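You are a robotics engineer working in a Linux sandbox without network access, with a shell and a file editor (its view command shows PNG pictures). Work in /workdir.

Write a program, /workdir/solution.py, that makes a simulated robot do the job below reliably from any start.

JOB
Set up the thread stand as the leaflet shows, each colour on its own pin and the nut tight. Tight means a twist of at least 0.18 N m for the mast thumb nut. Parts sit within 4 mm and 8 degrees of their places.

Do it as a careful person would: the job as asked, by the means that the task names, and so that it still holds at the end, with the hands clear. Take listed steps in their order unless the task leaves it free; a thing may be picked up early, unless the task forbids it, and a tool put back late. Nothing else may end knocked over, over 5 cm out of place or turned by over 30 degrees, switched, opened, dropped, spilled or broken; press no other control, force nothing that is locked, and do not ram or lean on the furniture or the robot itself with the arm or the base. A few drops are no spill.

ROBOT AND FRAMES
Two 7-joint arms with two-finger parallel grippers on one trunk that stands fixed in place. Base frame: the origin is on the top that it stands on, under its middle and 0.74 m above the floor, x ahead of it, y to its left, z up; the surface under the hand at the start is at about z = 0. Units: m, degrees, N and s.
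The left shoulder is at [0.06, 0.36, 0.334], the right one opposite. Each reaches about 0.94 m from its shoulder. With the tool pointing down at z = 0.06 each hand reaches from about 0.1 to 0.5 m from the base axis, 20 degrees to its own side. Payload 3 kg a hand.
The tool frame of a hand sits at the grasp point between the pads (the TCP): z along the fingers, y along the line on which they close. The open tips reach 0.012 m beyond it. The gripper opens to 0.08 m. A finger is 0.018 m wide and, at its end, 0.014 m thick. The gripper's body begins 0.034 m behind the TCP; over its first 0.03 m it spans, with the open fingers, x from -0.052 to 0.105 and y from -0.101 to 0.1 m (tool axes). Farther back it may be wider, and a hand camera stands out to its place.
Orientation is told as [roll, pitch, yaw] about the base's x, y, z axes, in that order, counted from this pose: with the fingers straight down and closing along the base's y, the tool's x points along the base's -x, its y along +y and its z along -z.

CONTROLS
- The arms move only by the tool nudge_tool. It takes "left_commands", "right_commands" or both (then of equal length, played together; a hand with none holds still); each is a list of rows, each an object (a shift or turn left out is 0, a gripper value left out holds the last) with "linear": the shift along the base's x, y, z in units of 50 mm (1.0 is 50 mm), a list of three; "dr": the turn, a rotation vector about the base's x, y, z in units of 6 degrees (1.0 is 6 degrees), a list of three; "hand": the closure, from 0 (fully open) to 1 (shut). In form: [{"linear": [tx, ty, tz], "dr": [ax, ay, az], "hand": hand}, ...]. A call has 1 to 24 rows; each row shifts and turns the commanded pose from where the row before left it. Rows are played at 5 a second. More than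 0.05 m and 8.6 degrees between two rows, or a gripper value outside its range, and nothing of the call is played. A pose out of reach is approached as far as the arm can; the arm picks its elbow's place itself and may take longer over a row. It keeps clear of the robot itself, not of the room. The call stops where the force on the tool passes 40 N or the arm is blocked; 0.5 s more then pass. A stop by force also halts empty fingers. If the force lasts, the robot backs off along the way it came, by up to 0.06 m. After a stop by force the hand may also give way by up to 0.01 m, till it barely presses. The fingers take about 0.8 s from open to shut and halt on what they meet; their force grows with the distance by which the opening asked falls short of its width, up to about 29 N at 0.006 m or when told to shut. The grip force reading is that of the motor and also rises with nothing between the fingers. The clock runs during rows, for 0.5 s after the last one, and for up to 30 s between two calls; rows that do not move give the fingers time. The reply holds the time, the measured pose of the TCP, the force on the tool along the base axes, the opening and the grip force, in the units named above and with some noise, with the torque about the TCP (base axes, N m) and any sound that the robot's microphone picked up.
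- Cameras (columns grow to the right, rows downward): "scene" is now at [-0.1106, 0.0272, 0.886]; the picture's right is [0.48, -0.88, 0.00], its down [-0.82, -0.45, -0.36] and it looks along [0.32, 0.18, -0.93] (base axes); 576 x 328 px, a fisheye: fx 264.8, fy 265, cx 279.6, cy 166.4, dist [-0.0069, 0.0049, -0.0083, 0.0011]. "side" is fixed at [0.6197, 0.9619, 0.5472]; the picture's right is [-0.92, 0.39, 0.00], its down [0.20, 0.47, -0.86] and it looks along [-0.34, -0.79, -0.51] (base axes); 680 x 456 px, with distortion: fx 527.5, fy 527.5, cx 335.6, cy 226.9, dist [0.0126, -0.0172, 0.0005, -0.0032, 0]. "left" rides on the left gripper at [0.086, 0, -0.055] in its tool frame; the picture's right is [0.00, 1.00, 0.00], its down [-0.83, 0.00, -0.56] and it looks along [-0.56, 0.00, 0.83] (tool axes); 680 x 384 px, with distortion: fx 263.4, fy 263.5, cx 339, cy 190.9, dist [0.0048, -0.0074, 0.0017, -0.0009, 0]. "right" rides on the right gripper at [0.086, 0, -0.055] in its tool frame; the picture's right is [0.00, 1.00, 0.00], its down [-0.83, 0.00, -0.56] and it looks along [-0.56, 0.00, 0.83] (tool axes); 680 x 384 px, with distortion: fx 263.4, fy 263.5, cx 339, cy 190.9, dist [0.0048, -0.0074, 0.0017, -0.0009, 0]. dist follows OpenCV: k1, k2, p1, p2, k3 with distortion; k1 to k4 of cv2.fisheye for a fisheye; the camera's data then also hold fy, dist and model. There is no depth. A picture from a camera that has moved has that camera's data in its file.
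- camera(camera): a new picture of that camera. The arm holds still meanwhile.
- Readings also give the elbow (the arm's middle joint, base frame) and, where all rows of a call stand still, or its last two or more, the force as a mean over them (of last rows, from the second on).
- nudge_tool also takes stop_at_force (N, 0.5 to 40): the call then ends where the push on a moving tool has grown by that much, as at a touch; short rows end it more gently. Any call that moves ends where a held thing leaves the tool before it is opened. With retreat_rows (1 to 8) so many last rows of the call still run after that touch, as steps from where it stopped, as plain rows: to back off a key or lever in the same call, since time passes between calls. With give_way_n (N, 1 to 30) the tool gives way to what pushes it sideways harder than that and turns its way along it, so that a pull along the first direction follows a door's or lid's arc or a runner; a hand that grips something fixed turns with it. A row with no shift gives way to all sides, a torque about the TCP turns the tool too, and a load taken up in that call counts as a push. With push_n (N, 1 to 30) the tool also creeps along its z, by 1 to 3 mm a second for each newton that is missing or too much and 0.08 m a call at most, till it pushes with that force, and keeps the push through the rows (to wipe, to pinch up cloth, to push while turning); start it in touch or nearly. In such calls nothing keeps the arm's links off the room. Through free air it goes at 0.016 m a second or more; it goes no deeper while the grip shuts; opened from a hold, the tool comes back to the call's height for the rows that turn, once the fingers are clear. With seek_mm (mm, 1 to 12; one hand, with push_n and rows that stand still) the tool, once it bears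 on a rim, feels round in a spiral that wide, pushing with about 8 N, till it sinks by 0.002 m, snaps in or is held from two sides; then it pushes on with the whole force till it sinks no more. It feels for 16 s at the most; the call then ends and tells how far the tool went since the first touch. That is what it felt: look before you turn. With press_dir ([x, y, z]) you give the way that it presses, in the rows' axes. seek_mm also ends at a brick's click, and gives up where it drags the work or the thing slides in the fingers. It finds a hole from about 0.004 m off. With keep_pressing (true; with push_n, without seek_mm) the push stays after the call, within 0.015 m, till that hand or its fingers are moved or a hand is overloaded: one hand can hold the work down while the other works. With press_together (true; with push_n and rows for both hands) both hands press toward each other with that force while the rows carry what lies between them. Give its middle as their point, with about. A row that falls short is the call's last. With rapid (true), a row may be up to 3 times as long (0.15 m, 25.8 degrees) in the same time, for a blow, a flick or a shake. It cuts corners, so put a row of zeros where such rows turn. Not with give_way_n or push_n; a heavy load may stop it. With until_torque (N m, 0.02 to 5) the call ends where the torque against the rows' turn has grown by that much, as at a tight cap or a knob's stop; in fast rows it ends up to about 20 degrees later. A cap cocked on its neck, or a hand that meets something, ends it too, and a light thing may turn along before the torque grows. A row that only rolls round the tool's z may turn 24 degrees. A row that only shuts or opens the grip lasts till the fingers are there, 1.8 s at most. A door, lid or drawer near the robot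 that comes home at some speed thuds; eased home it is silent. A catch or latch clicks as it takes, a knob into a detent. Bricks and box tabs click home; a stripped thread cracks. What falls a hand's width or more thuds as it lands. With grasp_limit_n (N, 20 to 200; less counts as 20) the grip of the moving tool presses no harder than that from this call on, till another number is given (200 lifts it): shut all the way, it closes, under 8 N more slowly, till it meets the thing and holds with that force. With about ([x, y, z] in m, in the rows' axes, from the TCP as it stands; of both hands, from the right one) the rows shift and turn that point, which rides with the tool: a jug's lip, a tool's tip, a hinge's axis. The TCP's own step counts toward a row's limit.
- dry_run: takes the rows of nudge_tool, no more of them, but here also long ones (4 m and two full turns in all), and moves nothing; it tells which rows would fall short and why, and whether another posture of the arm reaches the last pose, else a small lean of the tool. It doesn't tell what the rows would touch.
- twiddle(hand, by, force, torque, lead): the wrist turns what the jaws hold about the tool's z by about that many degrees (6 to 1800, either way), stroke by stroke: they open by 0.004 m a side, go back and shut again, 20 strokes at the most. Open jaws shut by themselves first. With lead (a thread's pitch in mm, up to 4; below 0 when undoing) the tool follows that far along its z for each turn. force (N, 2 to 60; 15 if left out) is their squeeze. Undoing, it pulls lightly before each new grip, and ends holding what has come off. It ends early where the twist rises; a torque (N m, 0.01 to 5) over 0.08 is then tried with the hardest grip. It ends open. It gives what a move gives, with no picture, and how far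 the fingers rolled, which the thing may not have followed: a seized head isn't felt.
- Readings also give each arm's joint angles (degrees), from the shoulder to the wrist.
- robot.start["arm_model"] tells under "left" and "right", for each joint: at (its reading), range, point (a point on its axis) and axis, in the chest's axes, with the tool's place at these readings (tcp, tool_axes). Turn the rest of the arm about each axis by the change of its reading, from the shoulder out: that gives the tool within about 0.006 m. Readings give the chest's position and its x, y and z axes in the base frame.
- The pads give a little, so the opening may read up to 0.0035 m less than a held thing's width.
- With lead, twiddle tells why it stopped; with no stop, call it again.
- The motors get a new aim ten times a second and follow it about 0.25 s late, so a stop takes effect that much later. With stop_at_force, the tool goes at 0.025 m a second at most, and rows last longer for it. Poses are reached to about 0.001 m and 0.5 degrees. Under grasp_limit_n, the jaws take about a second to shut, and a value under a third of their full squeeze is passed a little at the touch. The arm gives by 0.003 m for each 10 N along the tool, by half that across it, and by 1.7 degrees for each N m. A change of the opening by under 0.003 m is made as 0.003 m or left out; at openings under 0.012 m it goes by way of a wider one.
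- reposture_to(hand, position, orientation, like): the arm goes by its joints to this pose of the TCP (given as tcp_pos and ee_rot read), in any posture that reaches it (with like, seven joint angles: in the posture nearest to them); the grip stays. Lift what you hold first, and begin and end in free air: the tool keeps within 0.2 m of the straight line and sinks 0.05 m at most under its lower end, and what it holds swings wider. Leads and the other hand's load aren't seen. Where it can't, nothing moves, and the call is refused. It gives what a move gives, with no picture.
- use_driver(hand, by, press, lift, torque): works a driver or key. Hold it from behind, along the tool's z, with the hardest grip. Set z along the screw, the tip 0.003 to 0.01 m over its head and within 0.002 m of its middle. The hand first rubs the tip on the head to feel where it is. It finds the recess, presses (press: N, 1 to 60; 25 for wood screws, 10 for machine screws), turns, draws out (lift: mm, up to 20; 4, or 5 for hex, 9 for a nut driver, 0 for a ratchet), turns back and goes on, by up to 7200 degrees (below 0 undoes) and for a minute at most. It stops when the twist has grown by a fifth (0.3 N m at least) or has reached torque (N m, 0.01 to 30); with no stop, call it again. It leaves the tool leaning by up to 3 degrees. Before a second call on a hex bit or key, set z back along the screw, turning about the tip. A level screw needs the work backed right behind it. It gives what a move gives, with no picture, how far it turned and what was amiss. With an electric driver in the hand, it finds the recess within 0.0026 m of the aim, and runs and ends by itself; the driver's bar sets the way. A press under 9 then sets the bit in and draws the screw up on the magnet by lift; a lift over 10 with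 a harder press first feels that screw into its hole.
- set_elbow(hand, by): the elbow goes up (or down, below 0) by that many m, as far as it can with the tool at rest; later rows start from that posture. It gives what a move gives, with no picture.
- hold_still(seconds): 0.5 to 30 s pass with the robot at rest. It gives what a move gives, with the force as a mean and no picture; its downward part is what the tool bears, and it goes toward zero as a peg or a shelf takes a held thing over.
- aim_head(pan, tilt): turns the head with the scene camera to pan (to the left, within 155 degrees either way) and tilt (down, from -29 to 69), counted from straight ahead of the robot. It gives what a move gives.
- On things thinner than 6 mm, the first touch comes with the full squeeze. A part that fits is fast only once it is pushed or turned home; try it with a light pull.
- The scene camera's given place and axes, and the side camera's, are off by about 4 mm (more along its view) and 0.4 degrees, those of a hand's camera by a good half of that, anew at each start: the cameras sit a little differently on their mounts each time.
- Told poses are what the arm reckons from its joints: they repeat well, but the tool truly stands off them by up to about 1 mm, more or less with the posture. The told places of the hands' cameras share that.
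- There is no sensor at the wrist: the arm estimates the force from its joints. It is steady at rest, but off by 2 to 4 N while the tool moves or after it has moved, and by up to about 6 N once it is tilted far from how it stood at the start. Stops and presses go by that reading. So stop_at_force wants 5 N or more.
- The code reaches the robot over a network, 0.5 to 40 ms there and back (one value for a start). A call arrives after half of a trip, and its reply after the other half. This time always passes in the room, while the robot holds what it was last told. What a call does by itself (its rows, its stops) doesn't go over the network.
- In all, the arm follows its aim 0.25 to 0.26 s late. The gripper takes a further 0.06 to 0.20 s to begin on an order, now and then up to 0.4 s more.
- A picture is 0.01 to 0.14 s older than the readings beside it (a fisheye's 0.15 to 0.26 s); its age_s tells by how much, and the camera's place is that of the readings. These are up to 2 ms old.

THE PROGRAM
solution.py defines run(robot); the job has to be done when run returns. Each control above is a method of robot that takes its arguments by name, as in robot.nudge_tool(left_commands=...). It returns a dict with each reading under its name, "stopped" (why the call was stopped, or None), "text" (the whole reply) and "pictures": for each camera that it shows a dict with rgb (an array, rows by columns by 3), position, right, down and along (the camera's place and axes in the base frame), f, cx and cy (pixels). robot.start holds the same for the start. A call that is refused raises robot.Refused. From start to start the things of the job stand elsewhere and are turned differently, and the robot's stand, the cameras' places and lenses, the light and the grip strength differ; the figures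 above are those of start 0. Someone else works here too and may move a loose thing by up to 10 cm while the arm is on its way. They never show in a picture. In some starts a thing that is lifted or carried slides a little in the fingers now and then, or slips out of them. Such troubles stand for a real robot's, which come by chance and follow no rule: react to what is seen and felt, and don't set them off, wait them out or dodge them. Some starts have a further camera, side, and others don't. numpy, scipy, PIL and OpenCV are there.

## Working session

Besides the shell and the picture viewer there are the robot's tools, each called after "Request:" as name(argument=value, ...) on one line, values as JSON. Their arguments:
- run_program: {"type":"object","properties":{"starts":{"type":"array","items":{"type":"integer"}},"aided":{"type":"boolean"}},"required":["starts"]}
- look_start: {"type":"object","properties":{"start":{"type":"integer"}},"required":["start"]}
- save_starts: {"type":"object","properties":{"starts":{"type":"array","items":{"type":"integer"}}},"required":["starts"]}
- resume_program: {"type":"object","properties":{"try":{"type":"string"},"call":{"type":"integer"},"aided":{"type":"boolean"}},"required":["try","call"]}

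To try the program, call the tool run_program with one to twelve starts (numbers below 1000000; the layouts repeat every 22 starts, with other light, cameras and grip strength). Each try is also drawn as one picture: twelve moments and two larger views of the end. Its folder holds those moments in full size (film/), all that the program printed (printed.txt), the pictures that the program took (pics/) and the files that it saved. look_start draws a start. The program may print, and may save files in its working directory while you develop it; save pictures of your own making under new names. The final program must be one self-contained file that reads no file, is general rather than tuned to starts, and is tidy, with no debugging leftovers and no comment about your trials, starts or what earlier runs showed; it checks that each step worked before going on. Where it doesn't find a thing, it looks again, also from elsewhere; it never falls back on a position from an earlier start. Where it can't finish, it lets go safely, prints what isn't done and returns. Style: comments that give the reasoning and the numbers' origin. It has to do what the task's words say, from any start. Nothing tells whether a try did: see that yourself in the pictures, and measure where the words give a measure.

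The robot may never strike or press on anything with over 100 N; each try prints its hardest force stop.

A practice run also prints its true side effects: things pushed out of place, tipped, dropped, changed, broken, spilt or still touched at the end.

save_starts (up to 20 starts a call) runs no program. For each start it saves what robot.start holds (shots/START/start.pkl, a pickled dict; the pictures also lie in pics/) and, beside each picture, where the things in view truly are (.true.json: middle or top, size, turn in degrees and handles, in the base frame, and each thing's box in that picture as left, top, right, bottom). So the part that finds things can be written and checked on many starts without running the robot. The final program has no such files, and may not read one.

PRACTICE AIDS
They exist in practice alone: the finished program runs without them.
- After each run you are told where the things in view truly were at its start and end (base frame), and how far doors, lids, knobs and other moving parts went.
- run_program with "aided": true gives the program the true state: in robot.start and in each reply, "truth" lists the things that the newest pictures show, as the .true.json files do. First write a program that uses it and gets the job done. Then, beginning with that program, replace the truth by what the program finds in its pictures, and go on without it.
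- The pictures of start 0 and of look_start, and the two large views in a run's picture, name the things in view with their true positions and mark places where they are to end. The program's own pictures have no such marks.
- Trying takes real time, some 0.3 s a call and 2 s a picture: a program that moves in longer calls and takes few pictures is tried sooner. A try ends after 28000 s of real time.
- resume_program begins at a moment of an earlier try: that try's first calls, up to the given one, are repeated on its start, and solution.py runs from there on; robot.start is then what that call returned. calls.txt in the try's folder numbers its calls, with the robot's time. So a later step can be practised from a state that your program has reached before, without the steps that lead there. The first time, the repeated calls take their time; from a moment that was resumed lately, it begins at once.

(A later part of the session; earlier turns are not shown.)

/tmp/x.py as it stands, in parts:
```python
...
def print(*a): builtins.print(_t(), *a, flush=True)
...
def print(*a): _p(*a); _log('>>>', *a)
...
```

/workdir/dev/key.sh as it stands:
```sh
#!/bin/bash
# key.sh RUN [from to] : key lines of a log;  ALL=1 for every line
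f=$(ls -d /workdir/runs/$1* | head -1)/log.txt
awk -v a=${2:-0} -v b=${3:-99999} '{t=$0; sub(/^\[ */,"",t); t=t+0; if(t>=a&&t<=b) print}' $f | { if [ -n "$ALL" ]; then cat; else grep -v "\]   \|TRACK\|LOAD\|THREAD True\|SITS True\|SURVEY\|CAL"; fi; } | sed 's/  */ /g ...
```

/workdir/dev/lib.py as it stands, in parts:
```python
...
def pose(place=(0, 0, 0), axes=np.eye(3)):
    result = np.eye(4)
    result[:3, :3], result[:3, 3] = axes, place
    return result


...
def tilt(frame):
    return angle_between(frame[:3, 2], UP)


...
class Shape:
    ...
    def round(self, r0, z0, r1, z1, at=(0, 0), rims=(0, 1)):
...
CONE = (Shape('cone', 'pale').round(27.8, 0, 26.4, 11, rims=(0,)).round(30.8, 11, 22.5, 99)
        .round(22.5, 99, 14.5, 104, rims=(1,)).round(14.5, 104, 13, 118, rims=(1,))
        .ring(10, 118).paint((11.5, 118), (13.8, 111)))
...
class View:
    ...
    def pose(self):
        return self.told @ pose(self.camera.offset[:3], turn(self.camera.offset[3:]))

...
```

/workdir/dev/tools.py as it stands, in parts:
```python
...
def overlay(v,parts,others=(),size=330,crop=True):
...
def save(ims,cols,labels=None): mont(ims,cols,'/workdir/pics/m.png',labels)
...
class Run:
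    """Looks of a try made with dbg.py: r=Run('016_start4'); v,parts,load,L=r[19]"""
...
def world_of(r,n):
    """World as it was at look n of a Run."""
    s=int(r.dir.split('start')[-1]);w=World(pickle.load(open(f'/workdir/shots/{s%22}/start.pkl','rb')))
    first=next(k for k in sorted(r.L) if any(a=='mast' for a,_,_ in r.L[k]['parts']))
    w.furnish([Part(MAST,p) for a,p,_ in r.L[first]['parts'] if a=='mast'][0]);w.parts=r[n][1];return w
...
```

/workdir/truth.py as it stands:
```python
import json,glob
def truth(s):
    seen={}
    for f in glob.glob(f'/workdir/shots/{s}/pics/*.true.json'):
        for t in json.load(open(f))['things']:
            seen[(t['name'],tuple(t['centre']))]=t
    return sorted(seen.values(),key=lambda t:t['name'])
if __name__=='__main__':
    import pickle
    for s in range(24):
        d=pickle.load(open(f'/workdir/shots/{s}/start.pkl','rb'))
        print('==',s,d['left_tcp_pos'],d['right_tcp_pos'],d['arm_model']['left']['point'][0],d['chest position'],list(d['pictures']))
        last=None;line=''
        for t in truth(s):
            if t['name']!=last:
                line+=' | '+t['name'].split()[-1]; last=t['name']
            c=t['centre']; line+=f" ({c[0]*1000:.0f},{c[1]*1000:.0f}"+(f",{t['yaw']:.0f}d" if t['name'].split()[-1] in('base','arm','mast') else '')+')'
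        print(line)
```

```bash
cd /workdir/dev; sed -n 1,249p src/3_vision.py; cat drop.py
```

```text
# -------------------------------------------------------------------- vision

BINS = 8  # directions of an edge that the search tells apart


class Camera:
    """A hand camera. It sits a few mm off its told place; that offset is fitted on the base."""

    def __init__(self):
        self.offset = np.zeros(6)
        self.maps, self.gains = None, None


class View:
    """A picture from a hand camera, freed of its distortion."""

    def __init__(self, picture, camera, tool, gap):
        self.camera, self.tool = camera, tool
        self.focal = np.array([picture['f'], picture.get('fy', picture['f'])])
        self.centre = np.array([picture['cx'], picture['cy']])
        self.size = np.array(picture['rgb'].shape[1::-1])
        if camera.maps is None:
            lens = np.array([[self.focal[0], 0, self.centre[0]], [0, self.focal[1], self.centre[1]], [0, 0, 1]])
            model = cv2.fisheye if 'fisheye' in picture.get('model', '') else cv2
            camera.maps = model.initUndistortRectifyMap(
                lens, np.array(picture.get('dist', [0.0] * 5)), np.eye(3), lens,
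                tuple(map(int, self.size)), cv2.CV_32FC1)
        flat = cv2.remap(picture['rgb'].astype(np.float32), *camera.maps, cv2.INTER_CUBIC,
                         borderMode=cv2.BORDER_REPLICATE)
        if camera.gains is None:  # the first picture is mostly grey table: that gives the colour cast
            colours = flat[::4, ::4].reshape(-1, 3)
            low, high = np.percentile(colours.sum(axis=1), (50, 90))
            grey = np.median(colours[(colours.sum(axis=1) >= low) & (colours.sum(axis=1) <= high)], axis=0)
            camera.gains = grey.mean() / grey
        self.image = np.maximum(cv2.GaussianBlur(flat, (0, 0), 0.6), 0) * camera.gains
        self.grain = np.median(np.linalg.norm(self.image[::3, 1:] - self.image[::3, :-1], axis=2))
        self.light = np.percentile(self.image[::4, ::4].mean(axis=2), 80)  # about the table's level
        axes = turn(turn_of(np.c_[picture['right'], picture['down'], picture['along']]))
        self.told = pose(picture['position'], axes)
        self.screens = placed(finger_solids(gap), tool)  # what rides with the camera and blocks its view
        self.layers = None

    @property
    def pose(self):
        return self.told @ pose(self.camera.offset[:3], turn(self.camera.offset[3:]))

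    def clear_step(self, colours):
        """The change of colour over one pixel that is surely an edge, not grain or shading."""
        return 1 + 1.5 * self.grain + 0.025 * np.linalg.norm(colours, axis=-1)

    def pixels(self, local):
        return local[..., :2] / np.maximum(local[..., 2:], 1e-3) * self.focal + self.centre

    def inside(self, pixels):
        return ((pixels > 6) & (pixels < self.size - 7)).all(axis=-1)

    def sees(self, points, solids):
        frame = self.pose
        seen = self.inside(self.pixels(carry(inverse(frame), points)))
        if seen.any():
            seen[seen] = ~hidden(points[seen], frame[:3, 3], np.r_[solids, self.screens])
        return seen

    def colours(self, points):
        pixels = np.round(self.pixels(carry(inverse(self.pose), points))).astype(int)
        return self.image[pixels[:, 1], pixels[:, 0]]

    def outline(self, part):
        """The part's edges that it does not hide itself: their points, and normals in the picture."""
        frame = self.pose
        eye = carry(inverse(part.pose), frame[None, :3, 3])[0]
        points, tangents = part.shape.edges(eye)
        shown = ~hidden(points, eye, np.array(part.shape.solids))
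        to_camera = inverse(frame) @ part.pose
        local, ahead = carry(to_camera, points[shown]), tangents[shown] @ to_camera[:3, :3].T
        along = unit(ahead[:, :2] * local[:, 2:] - local[:, :2] * ahead[:, 2:])
        return carry(frame, local), np.c_[along[:, 1], -along[:, 0]]

    def find_edges(self, pixels, normals, reach):
        """For each point, the offset along its normal of the likeliest edge, and how clear that is."""
        steps = np.arange(-reach - 1, reach + 1.01, 0.5)
        tangents = normals[:, ::-1] * [-1, 1]
        lines = pixels[:, None] + steps[:, None] * normals[:, None]
        rows = [cv2.remap(self.image, (lines + side * tangents[:, None]).astype(np.float32), None,
                          cv2.INTER_LINEAR, borderMode=cv2.BORDER_REPLICATE) for side in (-1, 0, 1)]
        profile = sum(rows) / 3
        slope = np.linalg.norm(profile[:, 2:] - profile[:, :-2], axis=2)
        askew = np.linalg.norm(rows[2] - rows[0], axis=2)[:, 2:-2] / 2  # an edge that crosses ours
        before, here, after = slope[:, :-2], slope[:, 1:-1], slope[:, 2:]
        clear = (here - askew) / self.clear_step(profile[:, 2:-2])
        clear = np.maximum(clear, 0) * ((here >= after) & (here > before))
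        steps = steps[2:-2]
        best = (np.sqrt(clear) * np.exp(-(steps / reach) ** 2)).argmax(axis=1)
        pick = np.arange(len(best)), best
        bend = np.minimum((before - 2 * here + after)[pick], -1e-6)
        offsets = steps[best] + np.clip(0.25 * (before - after)[pick] / bend, -0.5, 0.5)
        return offsets, ramp(clear[pick], 0.25, 1)

    def search_layers(self):
        """Maps of the edges in each direction, followed by maps of the parts' colours."""
        if self.layers is None:
            image = cv2.GaussianBlur(self.image, (0, 0), 0.6)
            dy, dx = np.gradient(image, axis=(0, 1))
            bright = self.clear_step(image)
            xx, xy, yy = (dx * dx).sum(2), (dx * dy).sum(2), (dy * dy).sum(2)
            slopes = [np.sqrt(np.maximum(c * c * xx + 2 * c * s * xy + s * s * yy, 0)) / bright
                      for c, s in zip(np.cos(np.arange(BINS) * np.pi / BINS), np.sin(np.arange(BINS) * np.pi / BINS))]
            layers = []
            for index, slope in enumerate(slopes):
                edge = ramp(slope - 1.2 * slopes[index - BINS // 2], 0.2, 1).astype(np.float32)
                edge = cv2.GaussianBlur(edge, (0, 0), 0.7)
                layers.append(edge - 0.5 * cv2.blur(edge, (15, 15)))  # clutter matches anything
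            layers += [likeness(image, colour, self.light) for colour in COLOURS]
            self.layers = np.array(layers, np.float16)
        return self.layers


COLOURS = ('red', 'blue', 'dark', 'pale')


def likeness(rgb, colour, light):
    """0 to 1. Ratios are used, with room for casts of 15 %; light is the bright table's level."""
    red, green, blue = np.moveaxis(rgb, -1, 0)
    if colour == 'red':  # wood has red - green = green - blue
        return ramp((red - 2 * green + blue) / (red + green + 20), 0.06, 0.16) * ramp(red / (green + 5), 1.1, 1.3)
    if colour == 'blue':
        return ramp((blue - (red + green) / 2) / (blue + 20), 0.12, 0.25)
    grey = ramp((rgb.max(axis=-1) - rgb.min(axis=-1)) / (rgb.max(axis=-1) + 30), 0.42, 0.28)
    level = rgb.mean(axis=-1) / light
    return grey * (ramp(level, 0.95, 0.7) if colour == 'dark' else ramp(level, 0.25, 0.45))


def slide(view, part, reach, step):
    """Scores of the part's match at level shifts of up to reach from its place."""
    layers, to_camera = view.search_layers(), inverse(view.pose)
    line = np.arange(-reach, reach + step / 2, step)
    shifts = np.stack(np.meshgrid(line, line, [0]), axis=-1).reshape(-1, 3)
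    moves = (shifts @ to_camera[:3, :3].T).astype(np.float32)

    def read(points, layer, moves):
        local = carry(to_camera, points).astype(np.float32)[:, None] + moves
        depth = np.maximum(local[..., 2], 1e-3)
        u, v = (local[..., k] / depth * np.float32(view.focal[k]) + np.float32(view.centre[k] + 0.5) for k in (0, 1))
        inside = (u > 3) & (v > 3) & (u < view.size[0] - 3) & (v < view.size[1] - 3)
        index = (layer * view.size[1] + v.astype(int)) * view.size[0] + u.astype(int)
        values = layers.ravel()[index * inside] * inside
        return values.sum(axis=0, dtype=float) / np.maximum(inside.sum(axis=0), max(1, 0.7 * len(points)))

    scores = np.ones(len(shifts))
    if part.shape.colour:
        spots = carry(part.pose, part.shape.spots)
        spots = spots[~hidden(spots, view.pose[:3, 3], part.solids())]
        if len(spots):
            scores = ramp(read(spots, BINS + COLOURS.index(part.shape.colour), moves), 0.2, 0.7)
    likely = scores > 0.5
    if likely.any():
        points, normals = view.outline(part)
        bins = np.round(np.arctan2(normals[:, 1], normals[:, 0]) / np.pi * BINS).astype(int) % BINS
        every = 1 + len(points) // 90
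        scores[likely] *= read(points[::every], bins[::every, None], moves[likely])
    return shifts, scores * likely


def matches(part, view, reach, solids):
    """Seen edge points of the part, their normals, offsets to the picture's edges, and clearness."""
    points, normals = view.outline(part)
    seen = view.sees(points, solids)
    points, normals = points[seen], normals[seen]
    if len(points) == 0:
        return points, normals, np.zeros(0), np.zeros(0), 0.0
    pixels = view.pixels(carry(inverse(view.pose), points))
    return (points, normals, *view.find_edges(pixels, normals, reach), seen.mean())


def in_the_way(part, view, others):
    """The solids of those other parts that may hide some of this one."""
    eye = view.pose[:3, 3]

    def cone_of(thing):
        line = thing.middle - eye
        size = np.hypot(thing.shape.radius, thing.shape.height / 2) * 1.2
        return unit(line), np.arcsin(min(1, size / np.linalg.norm(line)))

    line, width = cone_of(part)
    cones = [(other, *cone_of(other)) for other in others if other is not part]
    return solids_of([other for other, to, wide in cones if angle_between(line, to) < width + wide])


def fit(part, views, others, spread, reaches=(4, 3, 2, 2), prior=None, camera=None):
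    """Move the part (and a camera's offset, if one is given) till its edges lie on the pictures'.

    spread holds how far the part may stray from the prior pose: three shifts
    and three turns, in the base's axes or, after a matrix, in that one's.
    """
    prior = part.pose.copy() if prior is None else prior
    axes = np.kron(np.eye(2), spread[0] if len(spread) == 2 else np.eye(3))
    stiff = np.zeros((13, 13))
    stiff[:6, :6] = axes / np.array(spread[1] if len(spread) == 2 else spread) ** 2 @ axes.T
    stiff[6:12, 6:12] = np.diag(1 / np.repeat([3 * MM, 0.3 * DEG], 3) ** 2)  # the told error of a mount
    # Round edges make a part seem up to 0.3 mm larger or smaller; that must not pass for a change of distance.
    stiff[12, 12] = (max(part.shape.radius, part.shape.height / 2) / (0.3 * MM)) ** 2
    screens = [in_the_way(part, view, others) for view in views]
    for reach in reaches:
        rows, errors, weights = [np.zeros((0, 13))], [np.zeros(0)], [np.zeros(0)]
        for view, solids in zip(views, screens):
            points, normals, offsets, clear, _ = matches(part, view, reach, solids)
            frame = view.pose
            local = carry(inverse(frame), points)
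            pull = normals * view.focal / local[:, 2:]
            pull = np.c_[pull, -(pull * local[:, :2]).sum(axis=1) / local[:, 2]]  # pixels for each m
            outer = pull @ frame[:3, :3].T
            mount = -np.c_[pull, np.cross(local, pull)] * (view.camera is camera)
            swell = (outer * (points - part.middle)).sum(axis=1)
            rows.append(np.c_[outer, np.cross(points - part.pose[:3, 3], outer), mount, swell])
            errors.append(offsets)
            # Errors of about 0.3 px are shared along an edge: a view counts as 25 points at most.
            weights.append(clear / 0.3 ** 2 / max(1, clear.sum() / 25))
        rows, errors, weights = map(np.concatenate, (rows, errors, weights))
        strayed = np.r_[part.pose[:3, 3] - prior[:3, 3], turn_of(part.pose[:3, :3] @ prior[:3, :3].T),
                        camera.offset if camera else np.zeros(6), 0]
        step = np.zeros(13)
        for scale in reach * np.array([0.6, 0.35, 0.25, 0.2, 0.2]):
            robust = rows.T * (weights / (1 + ((errors - rows @ step) / scale) ** 2))
            step = np.linalg.solve(robust @ rows + stiff, robust @ errors - stiff @ strayed)
        part.pose = pose(part.pose[:3, 3] + step[:3], turn(step[3:6]) @ part.pose[:3, :3])
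        if camera:
            camera.offset = camera.offset + step[6:12]


def support(part, views, others, slack=0.8):
    """The share of the part's visible edges that the pictures confirm within slack pixels,
    lowered where its colour is wrong; and how much of it they show, in whole views."""
    scores, shares, tints = [], [], []
    for view in views:
        solids = in_the_way(part, view, others)
        _, _, offsets, clear, share = matches(part, view, 2, solids)
        if share < 0.15:
            continue
        scores.append(np.mean(clear * ramp(abs(offsets), 1.5 * slack, 0.5 * slack)))
        shares.append(share)
        if part.shape.colour:
            spots = carry(part.pose, part.shape.spots)
            spots = spots[view.sees(spots, np.r_[solids, part.solids()])]
            tints.extend(likeness(view.colours(spots), part.shape.colour, view.light))
    if not scores:
        return 0.0, 0.0
    return np.average(scores, weights=shares) * (ramp(np.mean(tints), 0.1, 0.6) if tints else 1), sum(shares)


"""Offline states for recovery planning: stage(layout, shape) = job just before the last part of that shape goes on."""
from offl import *
import json
from truth import truth
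def stage(n,shape,base=None):
    st=pickle.load(open(f'/workdir/shots/{n%22}/start.pkl','rb'))
    j=Job.__new__(Job);j.world=World(st);j.steps=leaflet();j.seats=[a for b in j.steps for a in b];j.tried=Counter();j.load=None;j.hand='left'
    j.cameras={h:Camera() for h in HANDS}
    j.world.parts=[Part(SH[a],p) for a,p in pickle.load(open(f'/tmp/lay{n%22}.pkl','rb')) if a!='mast']
    m=[t for t in truth(n%22) if 'mast' in t['name']][0];mast=Part(MAST,pose([*m['centre'][:2],.009],about_z(m['yaw']*DEG+np.pi/2)))
    j.world.parts.append(mast);j.world.furnish(mast)
    for p in j.world.parts:
        p.score=1
        if tilt(p.pose)<14*DEG: p.pose=levelled(p.pose)
    j.parked={}
    for h in HANDS:
        side=1 if h=='left' else -1;arm=j.world.arms[h]
        q,_=arm.postures_for(pose([.46,side*.64,.28],TOOL_DOWN)[None]);j.parked[h]=q[np.argmin(arm.strain(q))]
    j.posture=lambda hand:j.parked[hand]
    last=[s for s in j.seats if s.shape is shape][0 if shape is ARM else -1]
    for s in j.seats[:j.seats.index(last)]:
        s.part=j.loose(s.shape)[0];s.part.pose=j.place_of(s)
    return j,j.loose(shape)[0],last
def lay(part,x,y,level,tl,yaw):
    axes=about_z(yaw*DEG)@about_y(tl*DEG)
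    part.pose=pose([*(np.array([x,y])-(axes@UP)[:2]*part.shape.height/2),level+SAG-(part.shape.bulk@axes[2]).min()],axes)
def pview(run,name,cam=None,gap=.08):
    d=glob.glob(f'/workdir/runs/{run}*')[0]+'/pics/'+name;p=json.load(open(d+'.json'));p['rgb']=cv2.imread(d+'.png')[...,::-1].copy()
    told=pose(p['position'],turn(turn_of(np.c_[p['right'],p['down'],p['along']])))
    return View(p,cam or Camera(),told@inverse(MOUNT),gap)
def fallen(seed):
    """A random rest pose after a slip: half of them rolled up against something."""
    g=np.random.default_rng(seed);shape=[HOLDER,CONE,NUT,SPACER,CONE,HOLDER,PAD,ARM,MAST,NUT][seed%10];n=int(g.integers(22))
    j,p,seat=stage(n,shape);w=j.world;base=j.known(BASE)[0];rest=w.rest.pose[:2,3]
    solids=np.r_[w.obstacles(p),w.body];plate=base.solids()[:1]
    def level(x,y):
        pt=np.array([[x,y,.004]])
        return .014 if inside(pt,plate)[0] else .008 if inside(pt,w.floors[1:])[0] or (y>rest[1]+.43 and -.275<x-rest[0]<.01) else 0
    def free(): return room_left(carry(p.pose[None],p.shape.bulk),solids)[0]>0 and room_left(carry(p.pose[None],p.shape.bulk),w.floors)[0]>-.001
    for _ in range(500):
        a=p0=p.middle[:2] if _==0 else p0
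        x,y=a+g.random()*(base.pose[:2,3]-a)+g.normal(0,.05,2)
        tl={PAD:0,ARM:0,NUT:g.choice([90,90,180,0]),SPACER:g.choice([90,90,0]),MAST:90}.get(shape,FALLEN.get(shape,[0])[0]);yaw=g.uniform(0,360)
        lay(p,x,y,level(x,y),tl,yaw)
        if not free(): continue
        if tl and tl<170 and shape is not MAST:
            d=np.array([-np.sin(yaw*DEG),np.cos(yaw*DEG)])*g.choice([-1,1])*.002
            for _ in range(int(g.exponential(.12)/.002)):
                keep=p.pose;lv=level(x+d[0],y+d[1])
                if lv>level(x,y): break
                lay(p,x+d[0],y+d[1],lv,tl,yaw)
                if room_left(carry(p.pose[None],p.shape.bulk),solids)[0]<=0: p.pose=keep;break
                x,y=x+d[0],y+d[1]
        if x>0.05 and y>rest[1]-.28: return j,p,seat,n
    return fallen(seed+10000)
def where(j,p): 
    b=j.known(BASE)[0];return f"{p.shape.name} mid {(p.middle*1e3).round()} tilt {tilt(p.pose)/DEG:.0f} axis {np.degrees(np.arctan2(*p.pose[1::-1,0 if p.shape is ARM else 2])):.0f} | rel rest {((p.middle-j.world.rest.pose[:3,3])[:2]*1e3).round()} rel base {((p.middle-b.pose[:3,3])[:2]*1e3).round()}"
def on_plate(seed,shape,tl,seated=None):
    """A random rest pose on the base plate, with so many parts of its step already seated."""
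    g=np.random.default_rng(seed);n=int(g.integers(22));j,p,seat=stage(n,shape);w=j.world;base=j.known(BASE)[0]
    step=next(st for st in j.steps if seat in st);k=int(g.integers(len(step))) if seated is None else seated
    homes=[q for a,q in pickle.load(open(f'/tmp/lay{n}.pkl','rb')) if a==shape.name]
    for s,home in list(zip(step,homes))[k:-1]: s.part.pose=levelled(home);s.part=None
    solids=w.obstacles(p)
    for _ in range(3000):
        x,y=carry(base.pose,np.r_[g.uniform(-.097,.097,2),0][None])[0,:2]
        lay(p,x,y,.014,tl,g.uniform(0,360))
        dense=np.concatenate([p.shape.bulk*[f,f,1] for f in (1,.8,.6,.4,.2)])
        dense=np.concatenate([dense@about_z(a*DEG).T for a in (0,7.5,15,22.5)])
        if room_left(carry(p.pose[None],dense),solids)[0]>0: return j,p,step[k],n
```

```bash
cd /workdir/dev; ./key.sh 053_start23 | grep -A14 "LETGO nut"; echo; ./key.sh 053_start31 | grep -A24 "LETGO nut"; echo; ./key.sh 053_start26 | grep -A12 "LETGO mast"; echo; ./key.sh 053_start25 | tail -12; echo;  ./key.sh 053_start27 | tail -50; grep -n "def hidden" -A16 src/1_geom.py
```

```text
[1599.7 218 c809 p174] >>> LETGO nut rel base [ 28. -28. 263.]
[1608.8 218 c813 p174] >>> Once more: the nut has slipped out of the fingers.
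[1629.9 230 c828 p177] FIND []
[1681.9 270 c874 p195] FIND ['nut [277.7 36.2 22.1] tilt 88.4 yaw -175.0 s0.54']
[1681.9 273 c874 p195] >>> Once more: no way is found to take a nut.
[1731.1 284 c887 p198] FIND ['nut [271.3 46.2 34.9] tilt 120.4 yaw 0.3 s0.56']
[1731.1 319 c887 p198] >>> Once more: no way is found to take a nut.
[1773.2 329 c897 p201] FIND ['nut [269. 64.4 32.2] tilt 116.6 yaw -2.5 s0.53']
[1773.2 366 c897 p201] >>> Once more: no way is found to take a nut.
[1812.9 376 c905 p204] FIND []
[1863.1 408 c952 p222] FIND ['nut [258.2 52.5 18.3] tilt 81.3 yaw -0.5 s0.58']
[1863.1 410 c952 p222] >>> Once more: no way is found to take a nut.
[1909.9 420 c965 p225] FIND []
[1957.2 457 c1010 p243] FIND ['nut [275.3 61.5 22.4] tilt 97.4 yaw -1.4 s0.61']
[1957.2 459 c1010 p243] >>> Once more: no way is found to take a nut.

[1151.2 154 c574 p118] >>> LETGO nut rel base [ -0. -0. 264.]
[1158.5 154 c578 p118] >>> Once more: the nut has slipped out of the fingers.
[1173.9 162 c590 p121] FIND ['nut [291. 154.2 27. ] tilt 85.4 yaw 177.5 s0.61']
[1173.9 164 c590 p121] >>> Once more: no way is found to take a nut.
[1194.5 170 c600 p124] FIND []
[1243.5 209 c649 p142] FIND ['nut [492.3 140.1 0. ] tilt 0.0 yaw 0.1 s0.63']
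[1243.5 212 c649 p142] >>> Once more: no way is found to take a nut.
[1304.4 219 c669 p145] FIND ['nut [491.9 140.7 0.5] tilt 0.0 yaw 0.0 s0.80']
[1304.4 223 c669 p145] >>> Once more: no way is found to take a nut.
[1330.5 228 c682 p148] FIND ['nut [492.1 140.8 0.5] tilt 0.0 yaw -0.0 s0.80']
[1330.5 233 c682 p148] >>> Once more: no way is found to take a nut.
[1356.8 238 c696 p151] FIND ['nut [492.1 140.6 0.4] tilt 0.0 yaw -0.0 s0.84']
[1356.8 242 c696 p151] >>> Once more: no way is found to take a nut.
[1384.1 248 c708 p154] FIND ['nut [491.9 140.7 0.6] tilt 0.0 yaw -0.0 s0.82']
[1384.1 252 c708 p154] >>> Once more: no way is found to take a nut.
[1412.5 258 c721 p157] FIND ['nut [491.9 140.7 0.3] tilt 0.0 yaw -0.0 s0.83']
[1412.5 262 c721 p157] >>> Once more: no way is found to take a nut.
[1441.8 267 c735 p160] FIND ['nut [491.9 140.6 0.6] tilt 0.0 yaw 0.0 s0.83']
[1441.8 271 c735 p160] >>> Once more: no way is found to take a nut.
[1470.4 277 c748 p163] FIND ['nut [491.8 140.7 0.8] tilt 0.0 yaw -0.0 s0.83']
[1470.4 282 c748 p163] >>> Once more: no way is found to take a nut.
[1504.9 287 c763 p166] FIND ['nut [491.7 140.7 0.2] tilt 0.0 yaw -0.0 s0.82']
[1504.9 292 c763 p166] >>> Once more: no way is found to take a nut.
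[1533.5 297 c776 p169] FIND ['nut [491.9 140.7 0.7] tilt 0.0 yaw -0.0 s0.84']
[1533.5 302 c776 p169] >>> Once more: no way is found to take a nut.

[1243.8 165 c626 p116] >>> LETGO mast rel base [ 0. 1. 259.]
[1250.5 165 c630 p116] >>> Once more: the mast has slipped out of the fingers.
[1277.3 621 c648 p119] FIND []
[1354.0 1088 c698 p137] FIND ['mast [207. 596.2 7.7] tilt 87.9 yaw -77.4 s0.62']
[1354.0 1100 c698 p137] PLAN left mast [207. 596.2 7.7] tilt 87.9 yaw -77.4 s0.62 -> STAGE cost 8.3
[1392.3 1100 c704 p138] >>> Once more: a mast is not where it was.
[1405.7 1354 c715 p141] FIND []
[1475.2 1770 c760 p159] FIND []
[1547.3 2183 c807 p177] FIND []
[1547.3 2183 c807 p177] >>> Stopping: a mast was not found.
[1582.1 2183 c810 p177] >>> Not done: mast, black cone, white cone, green cone, khaki cone, lower guide arm, spacer, upper guide arm, nut, tightening the nut.
[1582.1 2183 c810 p177] >>> END

[1351.4 214 c664 p123] TOOK cone [375.2 240.8 70. ] tilt 0.1 yaw 0.8 s0.80 gap 47.6 lean 0
[1357.9 215 c669 p124] >>> LETGO cone rel base [ 73. 32. 206.]
[1365.5 215 c673 p124] >>> It may have fallen into place: the cone has slipped out of the fingers.
[1366.6 215 c675 p125] SITS False [125] cone [411.9 7.8 6.5] tilt 4.2 yaw 0.4 s0.17 off [ -0.7 0.4 -19.2] ERR [111.9 112.6 -17.7] tt 0 ty -39.0
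[1375.2 216 c682 p127] SITS False [125, 126, 127] cone [410.8 10.3 20.3] tilt 2.0 yaw -0.0 s0.22 off [-1.8 3. -4.7] ERR [115. 116.7 -3.7] tt 0 ty -39.0
[1375.2 216 c682 p127] >>> Once more: the green cone is not home.
[1389.0 315 c692 p130] FIND ['cone [116. 117. 0.4] tilt 0.2 yaw -0.5 s0.86', 'cone [262.6 217.2 9.2] tilt 0.1 yaw -0.5 s0.70']
[1463.0 575 c740 p148] FIND ['cone [116. 117. 0.4] tilt 0.2 yaw -0.5 s0.86', 'cone [262.6 217.2 9.2] tilt 0.1 yaw -0.5 s0.70']
[1529.1 812 c784 p166] FIND ['cone [116. 117. 0.4] tilt 0.2 yaw -0.5 s0.86', 'cone [262.6 217.2 9.2] tilt 0.1 yaw -0.5 s0.70']
[1529.1 812 c784 p166] >>> Stopping: a cone was not found.
[1563.6 812 c787 p166] >>> Not done: black cone, green cone, khaki cone, lower guide arm, spacer, upper guide arm, nut, tightening the nut.
[1563.6 812 c787 p166] >>> END

[1040.0 211 c531 p86] REFUSED reposture_to left it found no way there; nothing moved [ 7.1 -181.8 220.3] q [-24. 16. -66. 132. -31. 38. 160.] rooms [179. 2. 128. 47.]
[1040.0 212 c532 p86] REFUSED reposture_to left it found no way there; nothing moved [ -23. -107.7 187.7] q [-16. 5. -82. 142. -13. 36. 150.] rooms [160. 36. 134. 1.]
[1062.4 212 c548 p86] >>> Once more: the left arm finds no way there.
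[1062.4 241 c548 p86] PLAN left holder [ 7.9 -68.5 21.5] tilt 97.6 yaw 179.1 s0.75 -> STAGE cost 8.9
[1114.5 242 c556 p88] TOOK holder [ 34.7 -74. 166.9] tilt 97.5 yaw 177.1 s0.73 gap 34.9 lean 72
[1143.7 243 c572 p89] PLAN right holder [ 381.2 -158.8 30.4] tilt 97.5 yaw -30.1 s0.73 -> holder for khaki cost 3.7
[1161.2 243 c583 p90] MOVED holder [ 369.8 -155.1 8.9] tilt 0.1 yaw 0.1 s0.73 by 25
[1161.2 243 c583 p90] >>> Once more: things have changed round a holder.
[1161.2 245 c583 p90] PLAN right holder [ 369.8 -155.1 8.9] tilt 0.1 yaw 0.1 s0.73 -> holder for khaki cost 2.0
[1186.1 245 c594 p92] TOOK holder [ 369.2 -155.6 122.4] tilt 0.1 yaw 0.0 s0.84 gap 35.8 lean 0
[1213.4 246 c608 p95] PLAN right mast [ 482.3 -245.3 8.5] tilt 0.1 yaw -0.0 s0.89 -> mast cost 3.5
[1232.4 247 c618 p97] TOOK mast [ 481.6 -245.9 71. ] tilt 0.1 yaw 0.0 s0.84 gap 9.9 lean 0
[1262.8 266 c634 p100] PLAN left cone [357.3 221.6 8.3] tilt 0.2 yaw -0.1 s0.84 -> green cone cost 5.0
[1305.2 267 c647 p102] TOOK cone [356.4 220.8 68.7] tilt 0.2 yaw -0.1 s0.88 gap 47.4 lean 0
[1332.3 284 c662 p105] PLAN left cone [357.1 317.7 8.4] tilt 0.2 yaw 0.0 s0.83 -> white cone cost 5.6
[1366.9 284 c671 p107] TOOK cone [355.7 316.8 71. ] tilt 0.3 yaw -0.0 s0.59 gap 47.0 lean 20
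[1370.1 284 c673 p107] >>> LETGO cone rel base [ 90. 146. 255.]
[1376.4 284 c677 p107] >>> Once more: the cone has slipped out of the fingers.
[1393.9 353 c688 p110] FIND ['cone [273.2 235.9 7.9] tilt 0.3 yaw -0.2 s0.84', 'cone [237.1 320.9 9. ] tilt 0.1 yaw 0.2 s0.78', 'cone [513.1 172.4 31.7] tilt 95.3 yaw 93.3 s0.64']
[1393.9 364 c688 p110] PLAN right cone [273.2 235.9 7.9] tilt 0.3 yaw -0.2 s0.84 -> black cone cost 6.3
[1448.1 365 c702 p112] TOOK cone [273.1 234.9 42.4] tilt 0.2 yaw -0.5 s0.88 gap 27.2 lean 0
[1475.0 372 c718 p115] PLAN left cone [237.1 320.9 9. ] tilt 0.1 yaw 0.2 s0.78 -> khaki cone cost 8.2
[1505.5 373 c732 p117] TOOK cone [236.3 321. 72.2] tilt 0.1 yaw 0.4 s0.85 gap 48.3 lean 45
[1535.2 420 c749 p120] PLAN left cone [513.1 172.4 31.7] tilt 95.3 yaw 93.3 s0.64 -> STAGE cost 12.2
[1585.3 420 c759 p122] >>> Once more: the hand met something on its way down to a cone.
[1585.3 466 c759 p122] PLAN left cone [513.5 173.9 31.5] tilt 93.9 yaw 95.2 s0.53 -> STAGE cost 11.8
[1585.3 493 c759 p122] >>> Once more: the left arm finds no way there.
[1585.3 534 c759 p122] PLAN left cone [513.5 173.9 31.5] tilt 93.9 yaw 95.2 s0.53 -> STAGE cost 12.3
[1585.3 556 c759 p122] >>> Once more: the left arm finds no way there.
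[1585.3 592 c759 p122] PLAN left cone [513.5 173.9 31.5] tilt 93.9 yaw 95.2 s0.53 -> STAGE cost 12.8
[1585.3 603 c759 p122] >>> Once more: the left arm finds no way there.
[1585.3 642 c759 p122] PLAN left cone [513.5 173.9 31.5] tilt 93.9 yaw 95.2 s0.53 -> STAGE cost 13.0
[1585.3 652 c759 p122] >>> Once more: the left arm finds no way there.
[1585.3 692 c759 p122] PLAN left cone [513.5 173.9 31.5] tilt 93.9 yaw 95.2 s0.53 -> STAGE cost 13.2
[1585.3 720 c759 p122] >>> Once more: the left arm finds no way there.
[1585.3 759 c759 p122] PLAN left cone [513.5 173.9 31.5] tilt 93.9 yaw 95.2 s0.53 -> STAGE cost 13.3
[1585.3 785 c759 p122] >>> Once more: the left arm finds no way there.
[1585.3 829 c759 p122] PLAN left cone [513.5 173.9 31.5] tilt 93.9 yaw 95.2 s0.53 -> STAGE cost 13.8
[1585.3 854 c759 p122] >>> Once more: the left arm finds no way there.
[1585.3 893 c759 p122] PLAN right cone [513.5 173.9 31.5] tilt 93.9 yaw 95.2 s0.53 -> STAGE cost 13.8
[1585.3 915 c759 p122] >>> Once more: the left arm finds no way there.
[1585.3 949 c759 p122] PLAN right cone [513.5 173.9 31.5] tilt 93.9 yaw 95.2 s0.53 -> STAGE cost 13.9
[1585.3 970 c759 p122] >>> Once more: the left arm finds no way there.
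[1585.3 1003 c759 p122] PLAN right cone [513.5 173.9 31.5] tilt 93.9 yaw 95.2 s0.53 -> STAGE cost 13.9
[1649.1 1007 c775 p124] >>> Once more: the hand met something on its way down to a cone.
[1649.1 1039 c775 p124] PLAN left cone [513.1 171.9 29.3] tilt 93.4 yaw 96.2 s0.53 -> STAGE cost 13.4
[1708.6 1040 c790 p126] >>> Once more: the hand met something on its way down to a cone.
[1708.6 1040 c790 p126] >>> Stopping: the tries are used up.
[1714.1 1040 c793 p126] >>> Not done: white cone, lower guide arm, spacer, upper guide arm, nut, tightening the nut.
[1714.1 1040 c793 p126] >>> END
126:def hidden(points, eye, solids):
127-    """Which points have a solid between them and the eye."""
128-    near, far = plane_distances(points, solids), plane_distances(eye[None], solids)
129-    near = near + 0.3 * MM  # a point on a solid's surface is not inside it
130-    with np.errstate(divide='ignore', invalid='ignore'):
131-        crossing = near / (near - far)
132-    enters = np.where(far < near, crossing, 0).max(axis=2)
133-    leaves = np.where(far > near, crossing, 1).min(axis=2)
134-    return (enters < leaves).any(axis=1)
135-
136-
```

```bash
cd /workdir/dev; ALL=1 W=230 ./key.sh 053_start27 1560 1586 | grep -v "PLAN\|finds no way" | tail -12;  ALL=1 W=230 ./key.sh 053_start27 1620 1715 | grep -v "PLAN\|finds no way\|repos" | tail -24; ls ../runs/053_start27/pics | tail -8; ls ../runs/053_start25/pics | sed -n '255,275p'
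```

```text
[1566.6 420 c750 p120] nudge l 31.4s [412.9 -9.6 167.9] [ -1.8 45. -71.7] F[ 0. 0.8 -2. ] gap 73.3 
[1568.2 420 c751 p120] repos l 1.6s [ 451.6 -107.6 175.3] [ 5.3 13.5 -76.1] F[ 1. 1.9 -2.1] gap 73.3 dq [-14. -5. 14. 6. -8. -34. 6.] err 2.2 rooms [309. 183. 158. 52.] 
[1569.9 420 c752 p120] repos l 1.7s [ 490.2 -187.4 264.3] [ 19.2 -17.4 -83.3] F[ 0.8 1.2 -1.2] gap 73.3 dq [-16. -4. 16. 6. -9. -34. 7.] err 1.3 rooms [294. 179. 159. 52.] 
[1571.5 420 c753 p120] repos l 1.6s [530.5 -21.7 228.8] [ 25.4 -9.7 -92.7] F[ 1.9 0.7 -0.7] gap 73.3 dq [-15. -5. 24. 21. -11. -12. 31.] err 4.0 rooms [211. 198. 201. 52.] 
[1573.1 420 c754 p120] repos l 1.6s [510.2 161.9 180.6] [ 25.9 0. -98. ] F[3.2 1.2 0.4] gap 73.3 dq [-16. -4. 25. 21. -14. -12. 33.] err 3.5 rooms [ 85. 298. 335. 52.] 
[1573.1 420 c755 p121] look 121
[1578.2 420 c756 p121] nudge l 5.1s [510. 161.7 121.1] [ 26. -0.9 -98.3] F[0.5 1.1 0.8] gap 73.3 stop_at_force=7 
[1581.5 420 c757 p121] nudge l 3.3s [510.9 161.7 85. ] [ 26. -0.9 -98.4] F[1.3 1.7 0. ] gap 73.3 stop_at_force=7 
[1581.5 420 c758 p122] look 122
[1585.3 420 c759 p122] nudge l 3.8s [511.2 162.7 46. ] [ 26.5 -1.4 -98.4] F[ 1.3 1.7 -0.3] gap 73.3 stop_at_force=7 stopped in row 16 (left hand): the arm was blocked (forearm on somethi
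[1585.3 420 c759 p122] >>> Once more: the hand met something on its way down to a cone.
[1622.2 1007 c763 p122] nudge r 1.5s [ 439.4 -559.7 279.8] [ 0. -0.1 -0.1] F[-0.9 1.6 -0.3] gap 72.0 
[1630.8 1007 c769 p123] look 123
[1636.6 1007 c770 p123] nudge r 5.8s [459. 216.6 135.5] [ 28.3 -23.3 -98.4] F[-0.9 1.4 1.4] gap 72.0 stop_at_force=7 
[1641.6 1007 c771 p123] nudge r 5.0s [482.7 190.2 87.5] [ 28.2 -22.8 -98.9] F[-0.8 1.2 1.8] gap 72.0 stop_at_force=7 
[1642.7 1007 c772 p123] nudge r 1.1s [485.6 189.2 85.4] [ 28.6 -23. -99.1] F[ 0.5 -0.2 2.2] gap 72.0 stop_at_force=7 
[1642.7 1007 c773 p124] look 124
[1647.8 1007 c774 p124] nudge r 5.1s [509.2 166. 40.5] [ 29. -23.5 -98.1] F[-2.1 1.4 3.8] gap 72.0 stop_at_force=7 
[1649.1 1007 c775 p124] nudge r 1.3s [509.5 165.5 40.2] [ 29.1 -23.5 -98.1] F[-0.8 1.6 3.4] gap 72.0 stop_at_force=7 stopped in row 3 (right hand): the force on the tool changed by as muc
[1649.1 1007 c775 p124] >>> Once more: the hand met something on its way down to a cone.
[1696.0 1039 c786 p125] look 125
[1701.1 1040 c787 p125] nudge l 5.1s [510.3 162.2 122.5] [ 26.2 -9.1 -102.6] F[0.9 0.2 0.7] gap 73.3 stop_at_force=7 
[1704.6 1040 c788 p125] nudge l 3.5s [510.4 162.4 82.8] [ 26.2 -9.1 -102.6] F[2.2 0.9 1. ] gap 73.3 stop_at_force=7 
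[1704.6 1040 c789 p126] look 126
[1708.6 1040 c790 p126] nudge l 4.0s [512.4 163.5 44.3] [ 27. -8.6 -103.2] F[0.4 1.8 0.8] gap 73.3 stop_at_force=7 stopped in row 16 (left hand): the force on the tool changed by as muc
[1708.6 1040 c790 p126] >>> Once more: the hand met something on its way down to a cone.
[1708.6 1040 c790 p126] >>> Stopping: the tries are used up.
[1710.7 1040 c791 p126] nudge l 2.1s [512.8 163. 179.3] [ 26.8 -8.6 -103.2] F[ 0.1 1.7 -0.1] gap 73.3 
[1714.1 1040 c793 p126] >>> Not done: white cone, lower guide arm, spacer, upper guide arm, nut, tightening the nut.
[1714.1 1040 c793 p126] >>> END
928_right.json
928_right.png
932_right.json
932_right.png
947_left.json
947_left.png
950_left.json
950_left.png
764_left.json
764_left.png
770_left.json
770_left.png
774_left.json
774_left.png
777_left.json
777_left.png
781_left.json
781_left.png
784_left.json
784_left.png
787_left.json
787_left.png
790_left.json
790_left.png
793_left.json
793_left.png
796_left.json
796_left.png
798_left.json
```

```bash
cd /workdir/dev; export OMP_NUM_THREADS=1 PYTHONPATH=$PYTHONPATH:.; cat > /tmp/a27.py <<'EOF'
from offl import *
r=Run('053_start27');ims=[]
for n in (108,110,121,122,124):
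    v,parts,load,l=r[n];ims.append(overlay(v,[p for p in parts if p.shape is CONE and tilt(p.pose)>1],crop=False))
    if l['truth']: print(n,[(t['name'],np.round(np.array(t['centre'])*1e3),t['tilt'],t['yaw']) for t in l['truth'] if 'cone' in t['name'] and t['tilt']>20 or 'leaf' in t['name']])
r=Run('053_start25')
for n in (128,129,130):
    v,parts,load,l=r[n];ims.append(overlay(v,[],crop=False))
    if l['truth']: print(n,[(t['name'],np.round(np.array(t['centre'])*1e3),t['tilt'],t['yaw']) for t in l['truth'] if 'cone' in t['name'] and t['tilt']>20 or 'leaf' in t['name']])
print(world_of(r,130).rest.pose[:3,3]*1e3)
save(ims,2)
EOF
python3 /tmp/a27.py
```

```text
108 [('overlock cone', array([517., 115.,  26.]), 96, -162.0)]
110 [('overlock cone', array([517., 115.,  26.]), 96, -162.0)]
121 [('overlock cone', array([517., 115.,  26.]), 96, -162.0)]
122 [('overlock cone', array([517., 115.,  26.]), 96, -162.0)]
124 [('overlock cone', array([517., 115.,  26.]), 96, -162.0)]
128 [('overlock cone', array([ 532., -130.,   57.]), 147, -70.0)]
129 [('overlock cone', array([ 532., -130.,   57.]), 147, -70.0)]
130 [('overlock cone', array([ 532., -130.,   57.]), 147, -70.0)]
[ 483.7 -343.6    8. ]
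```

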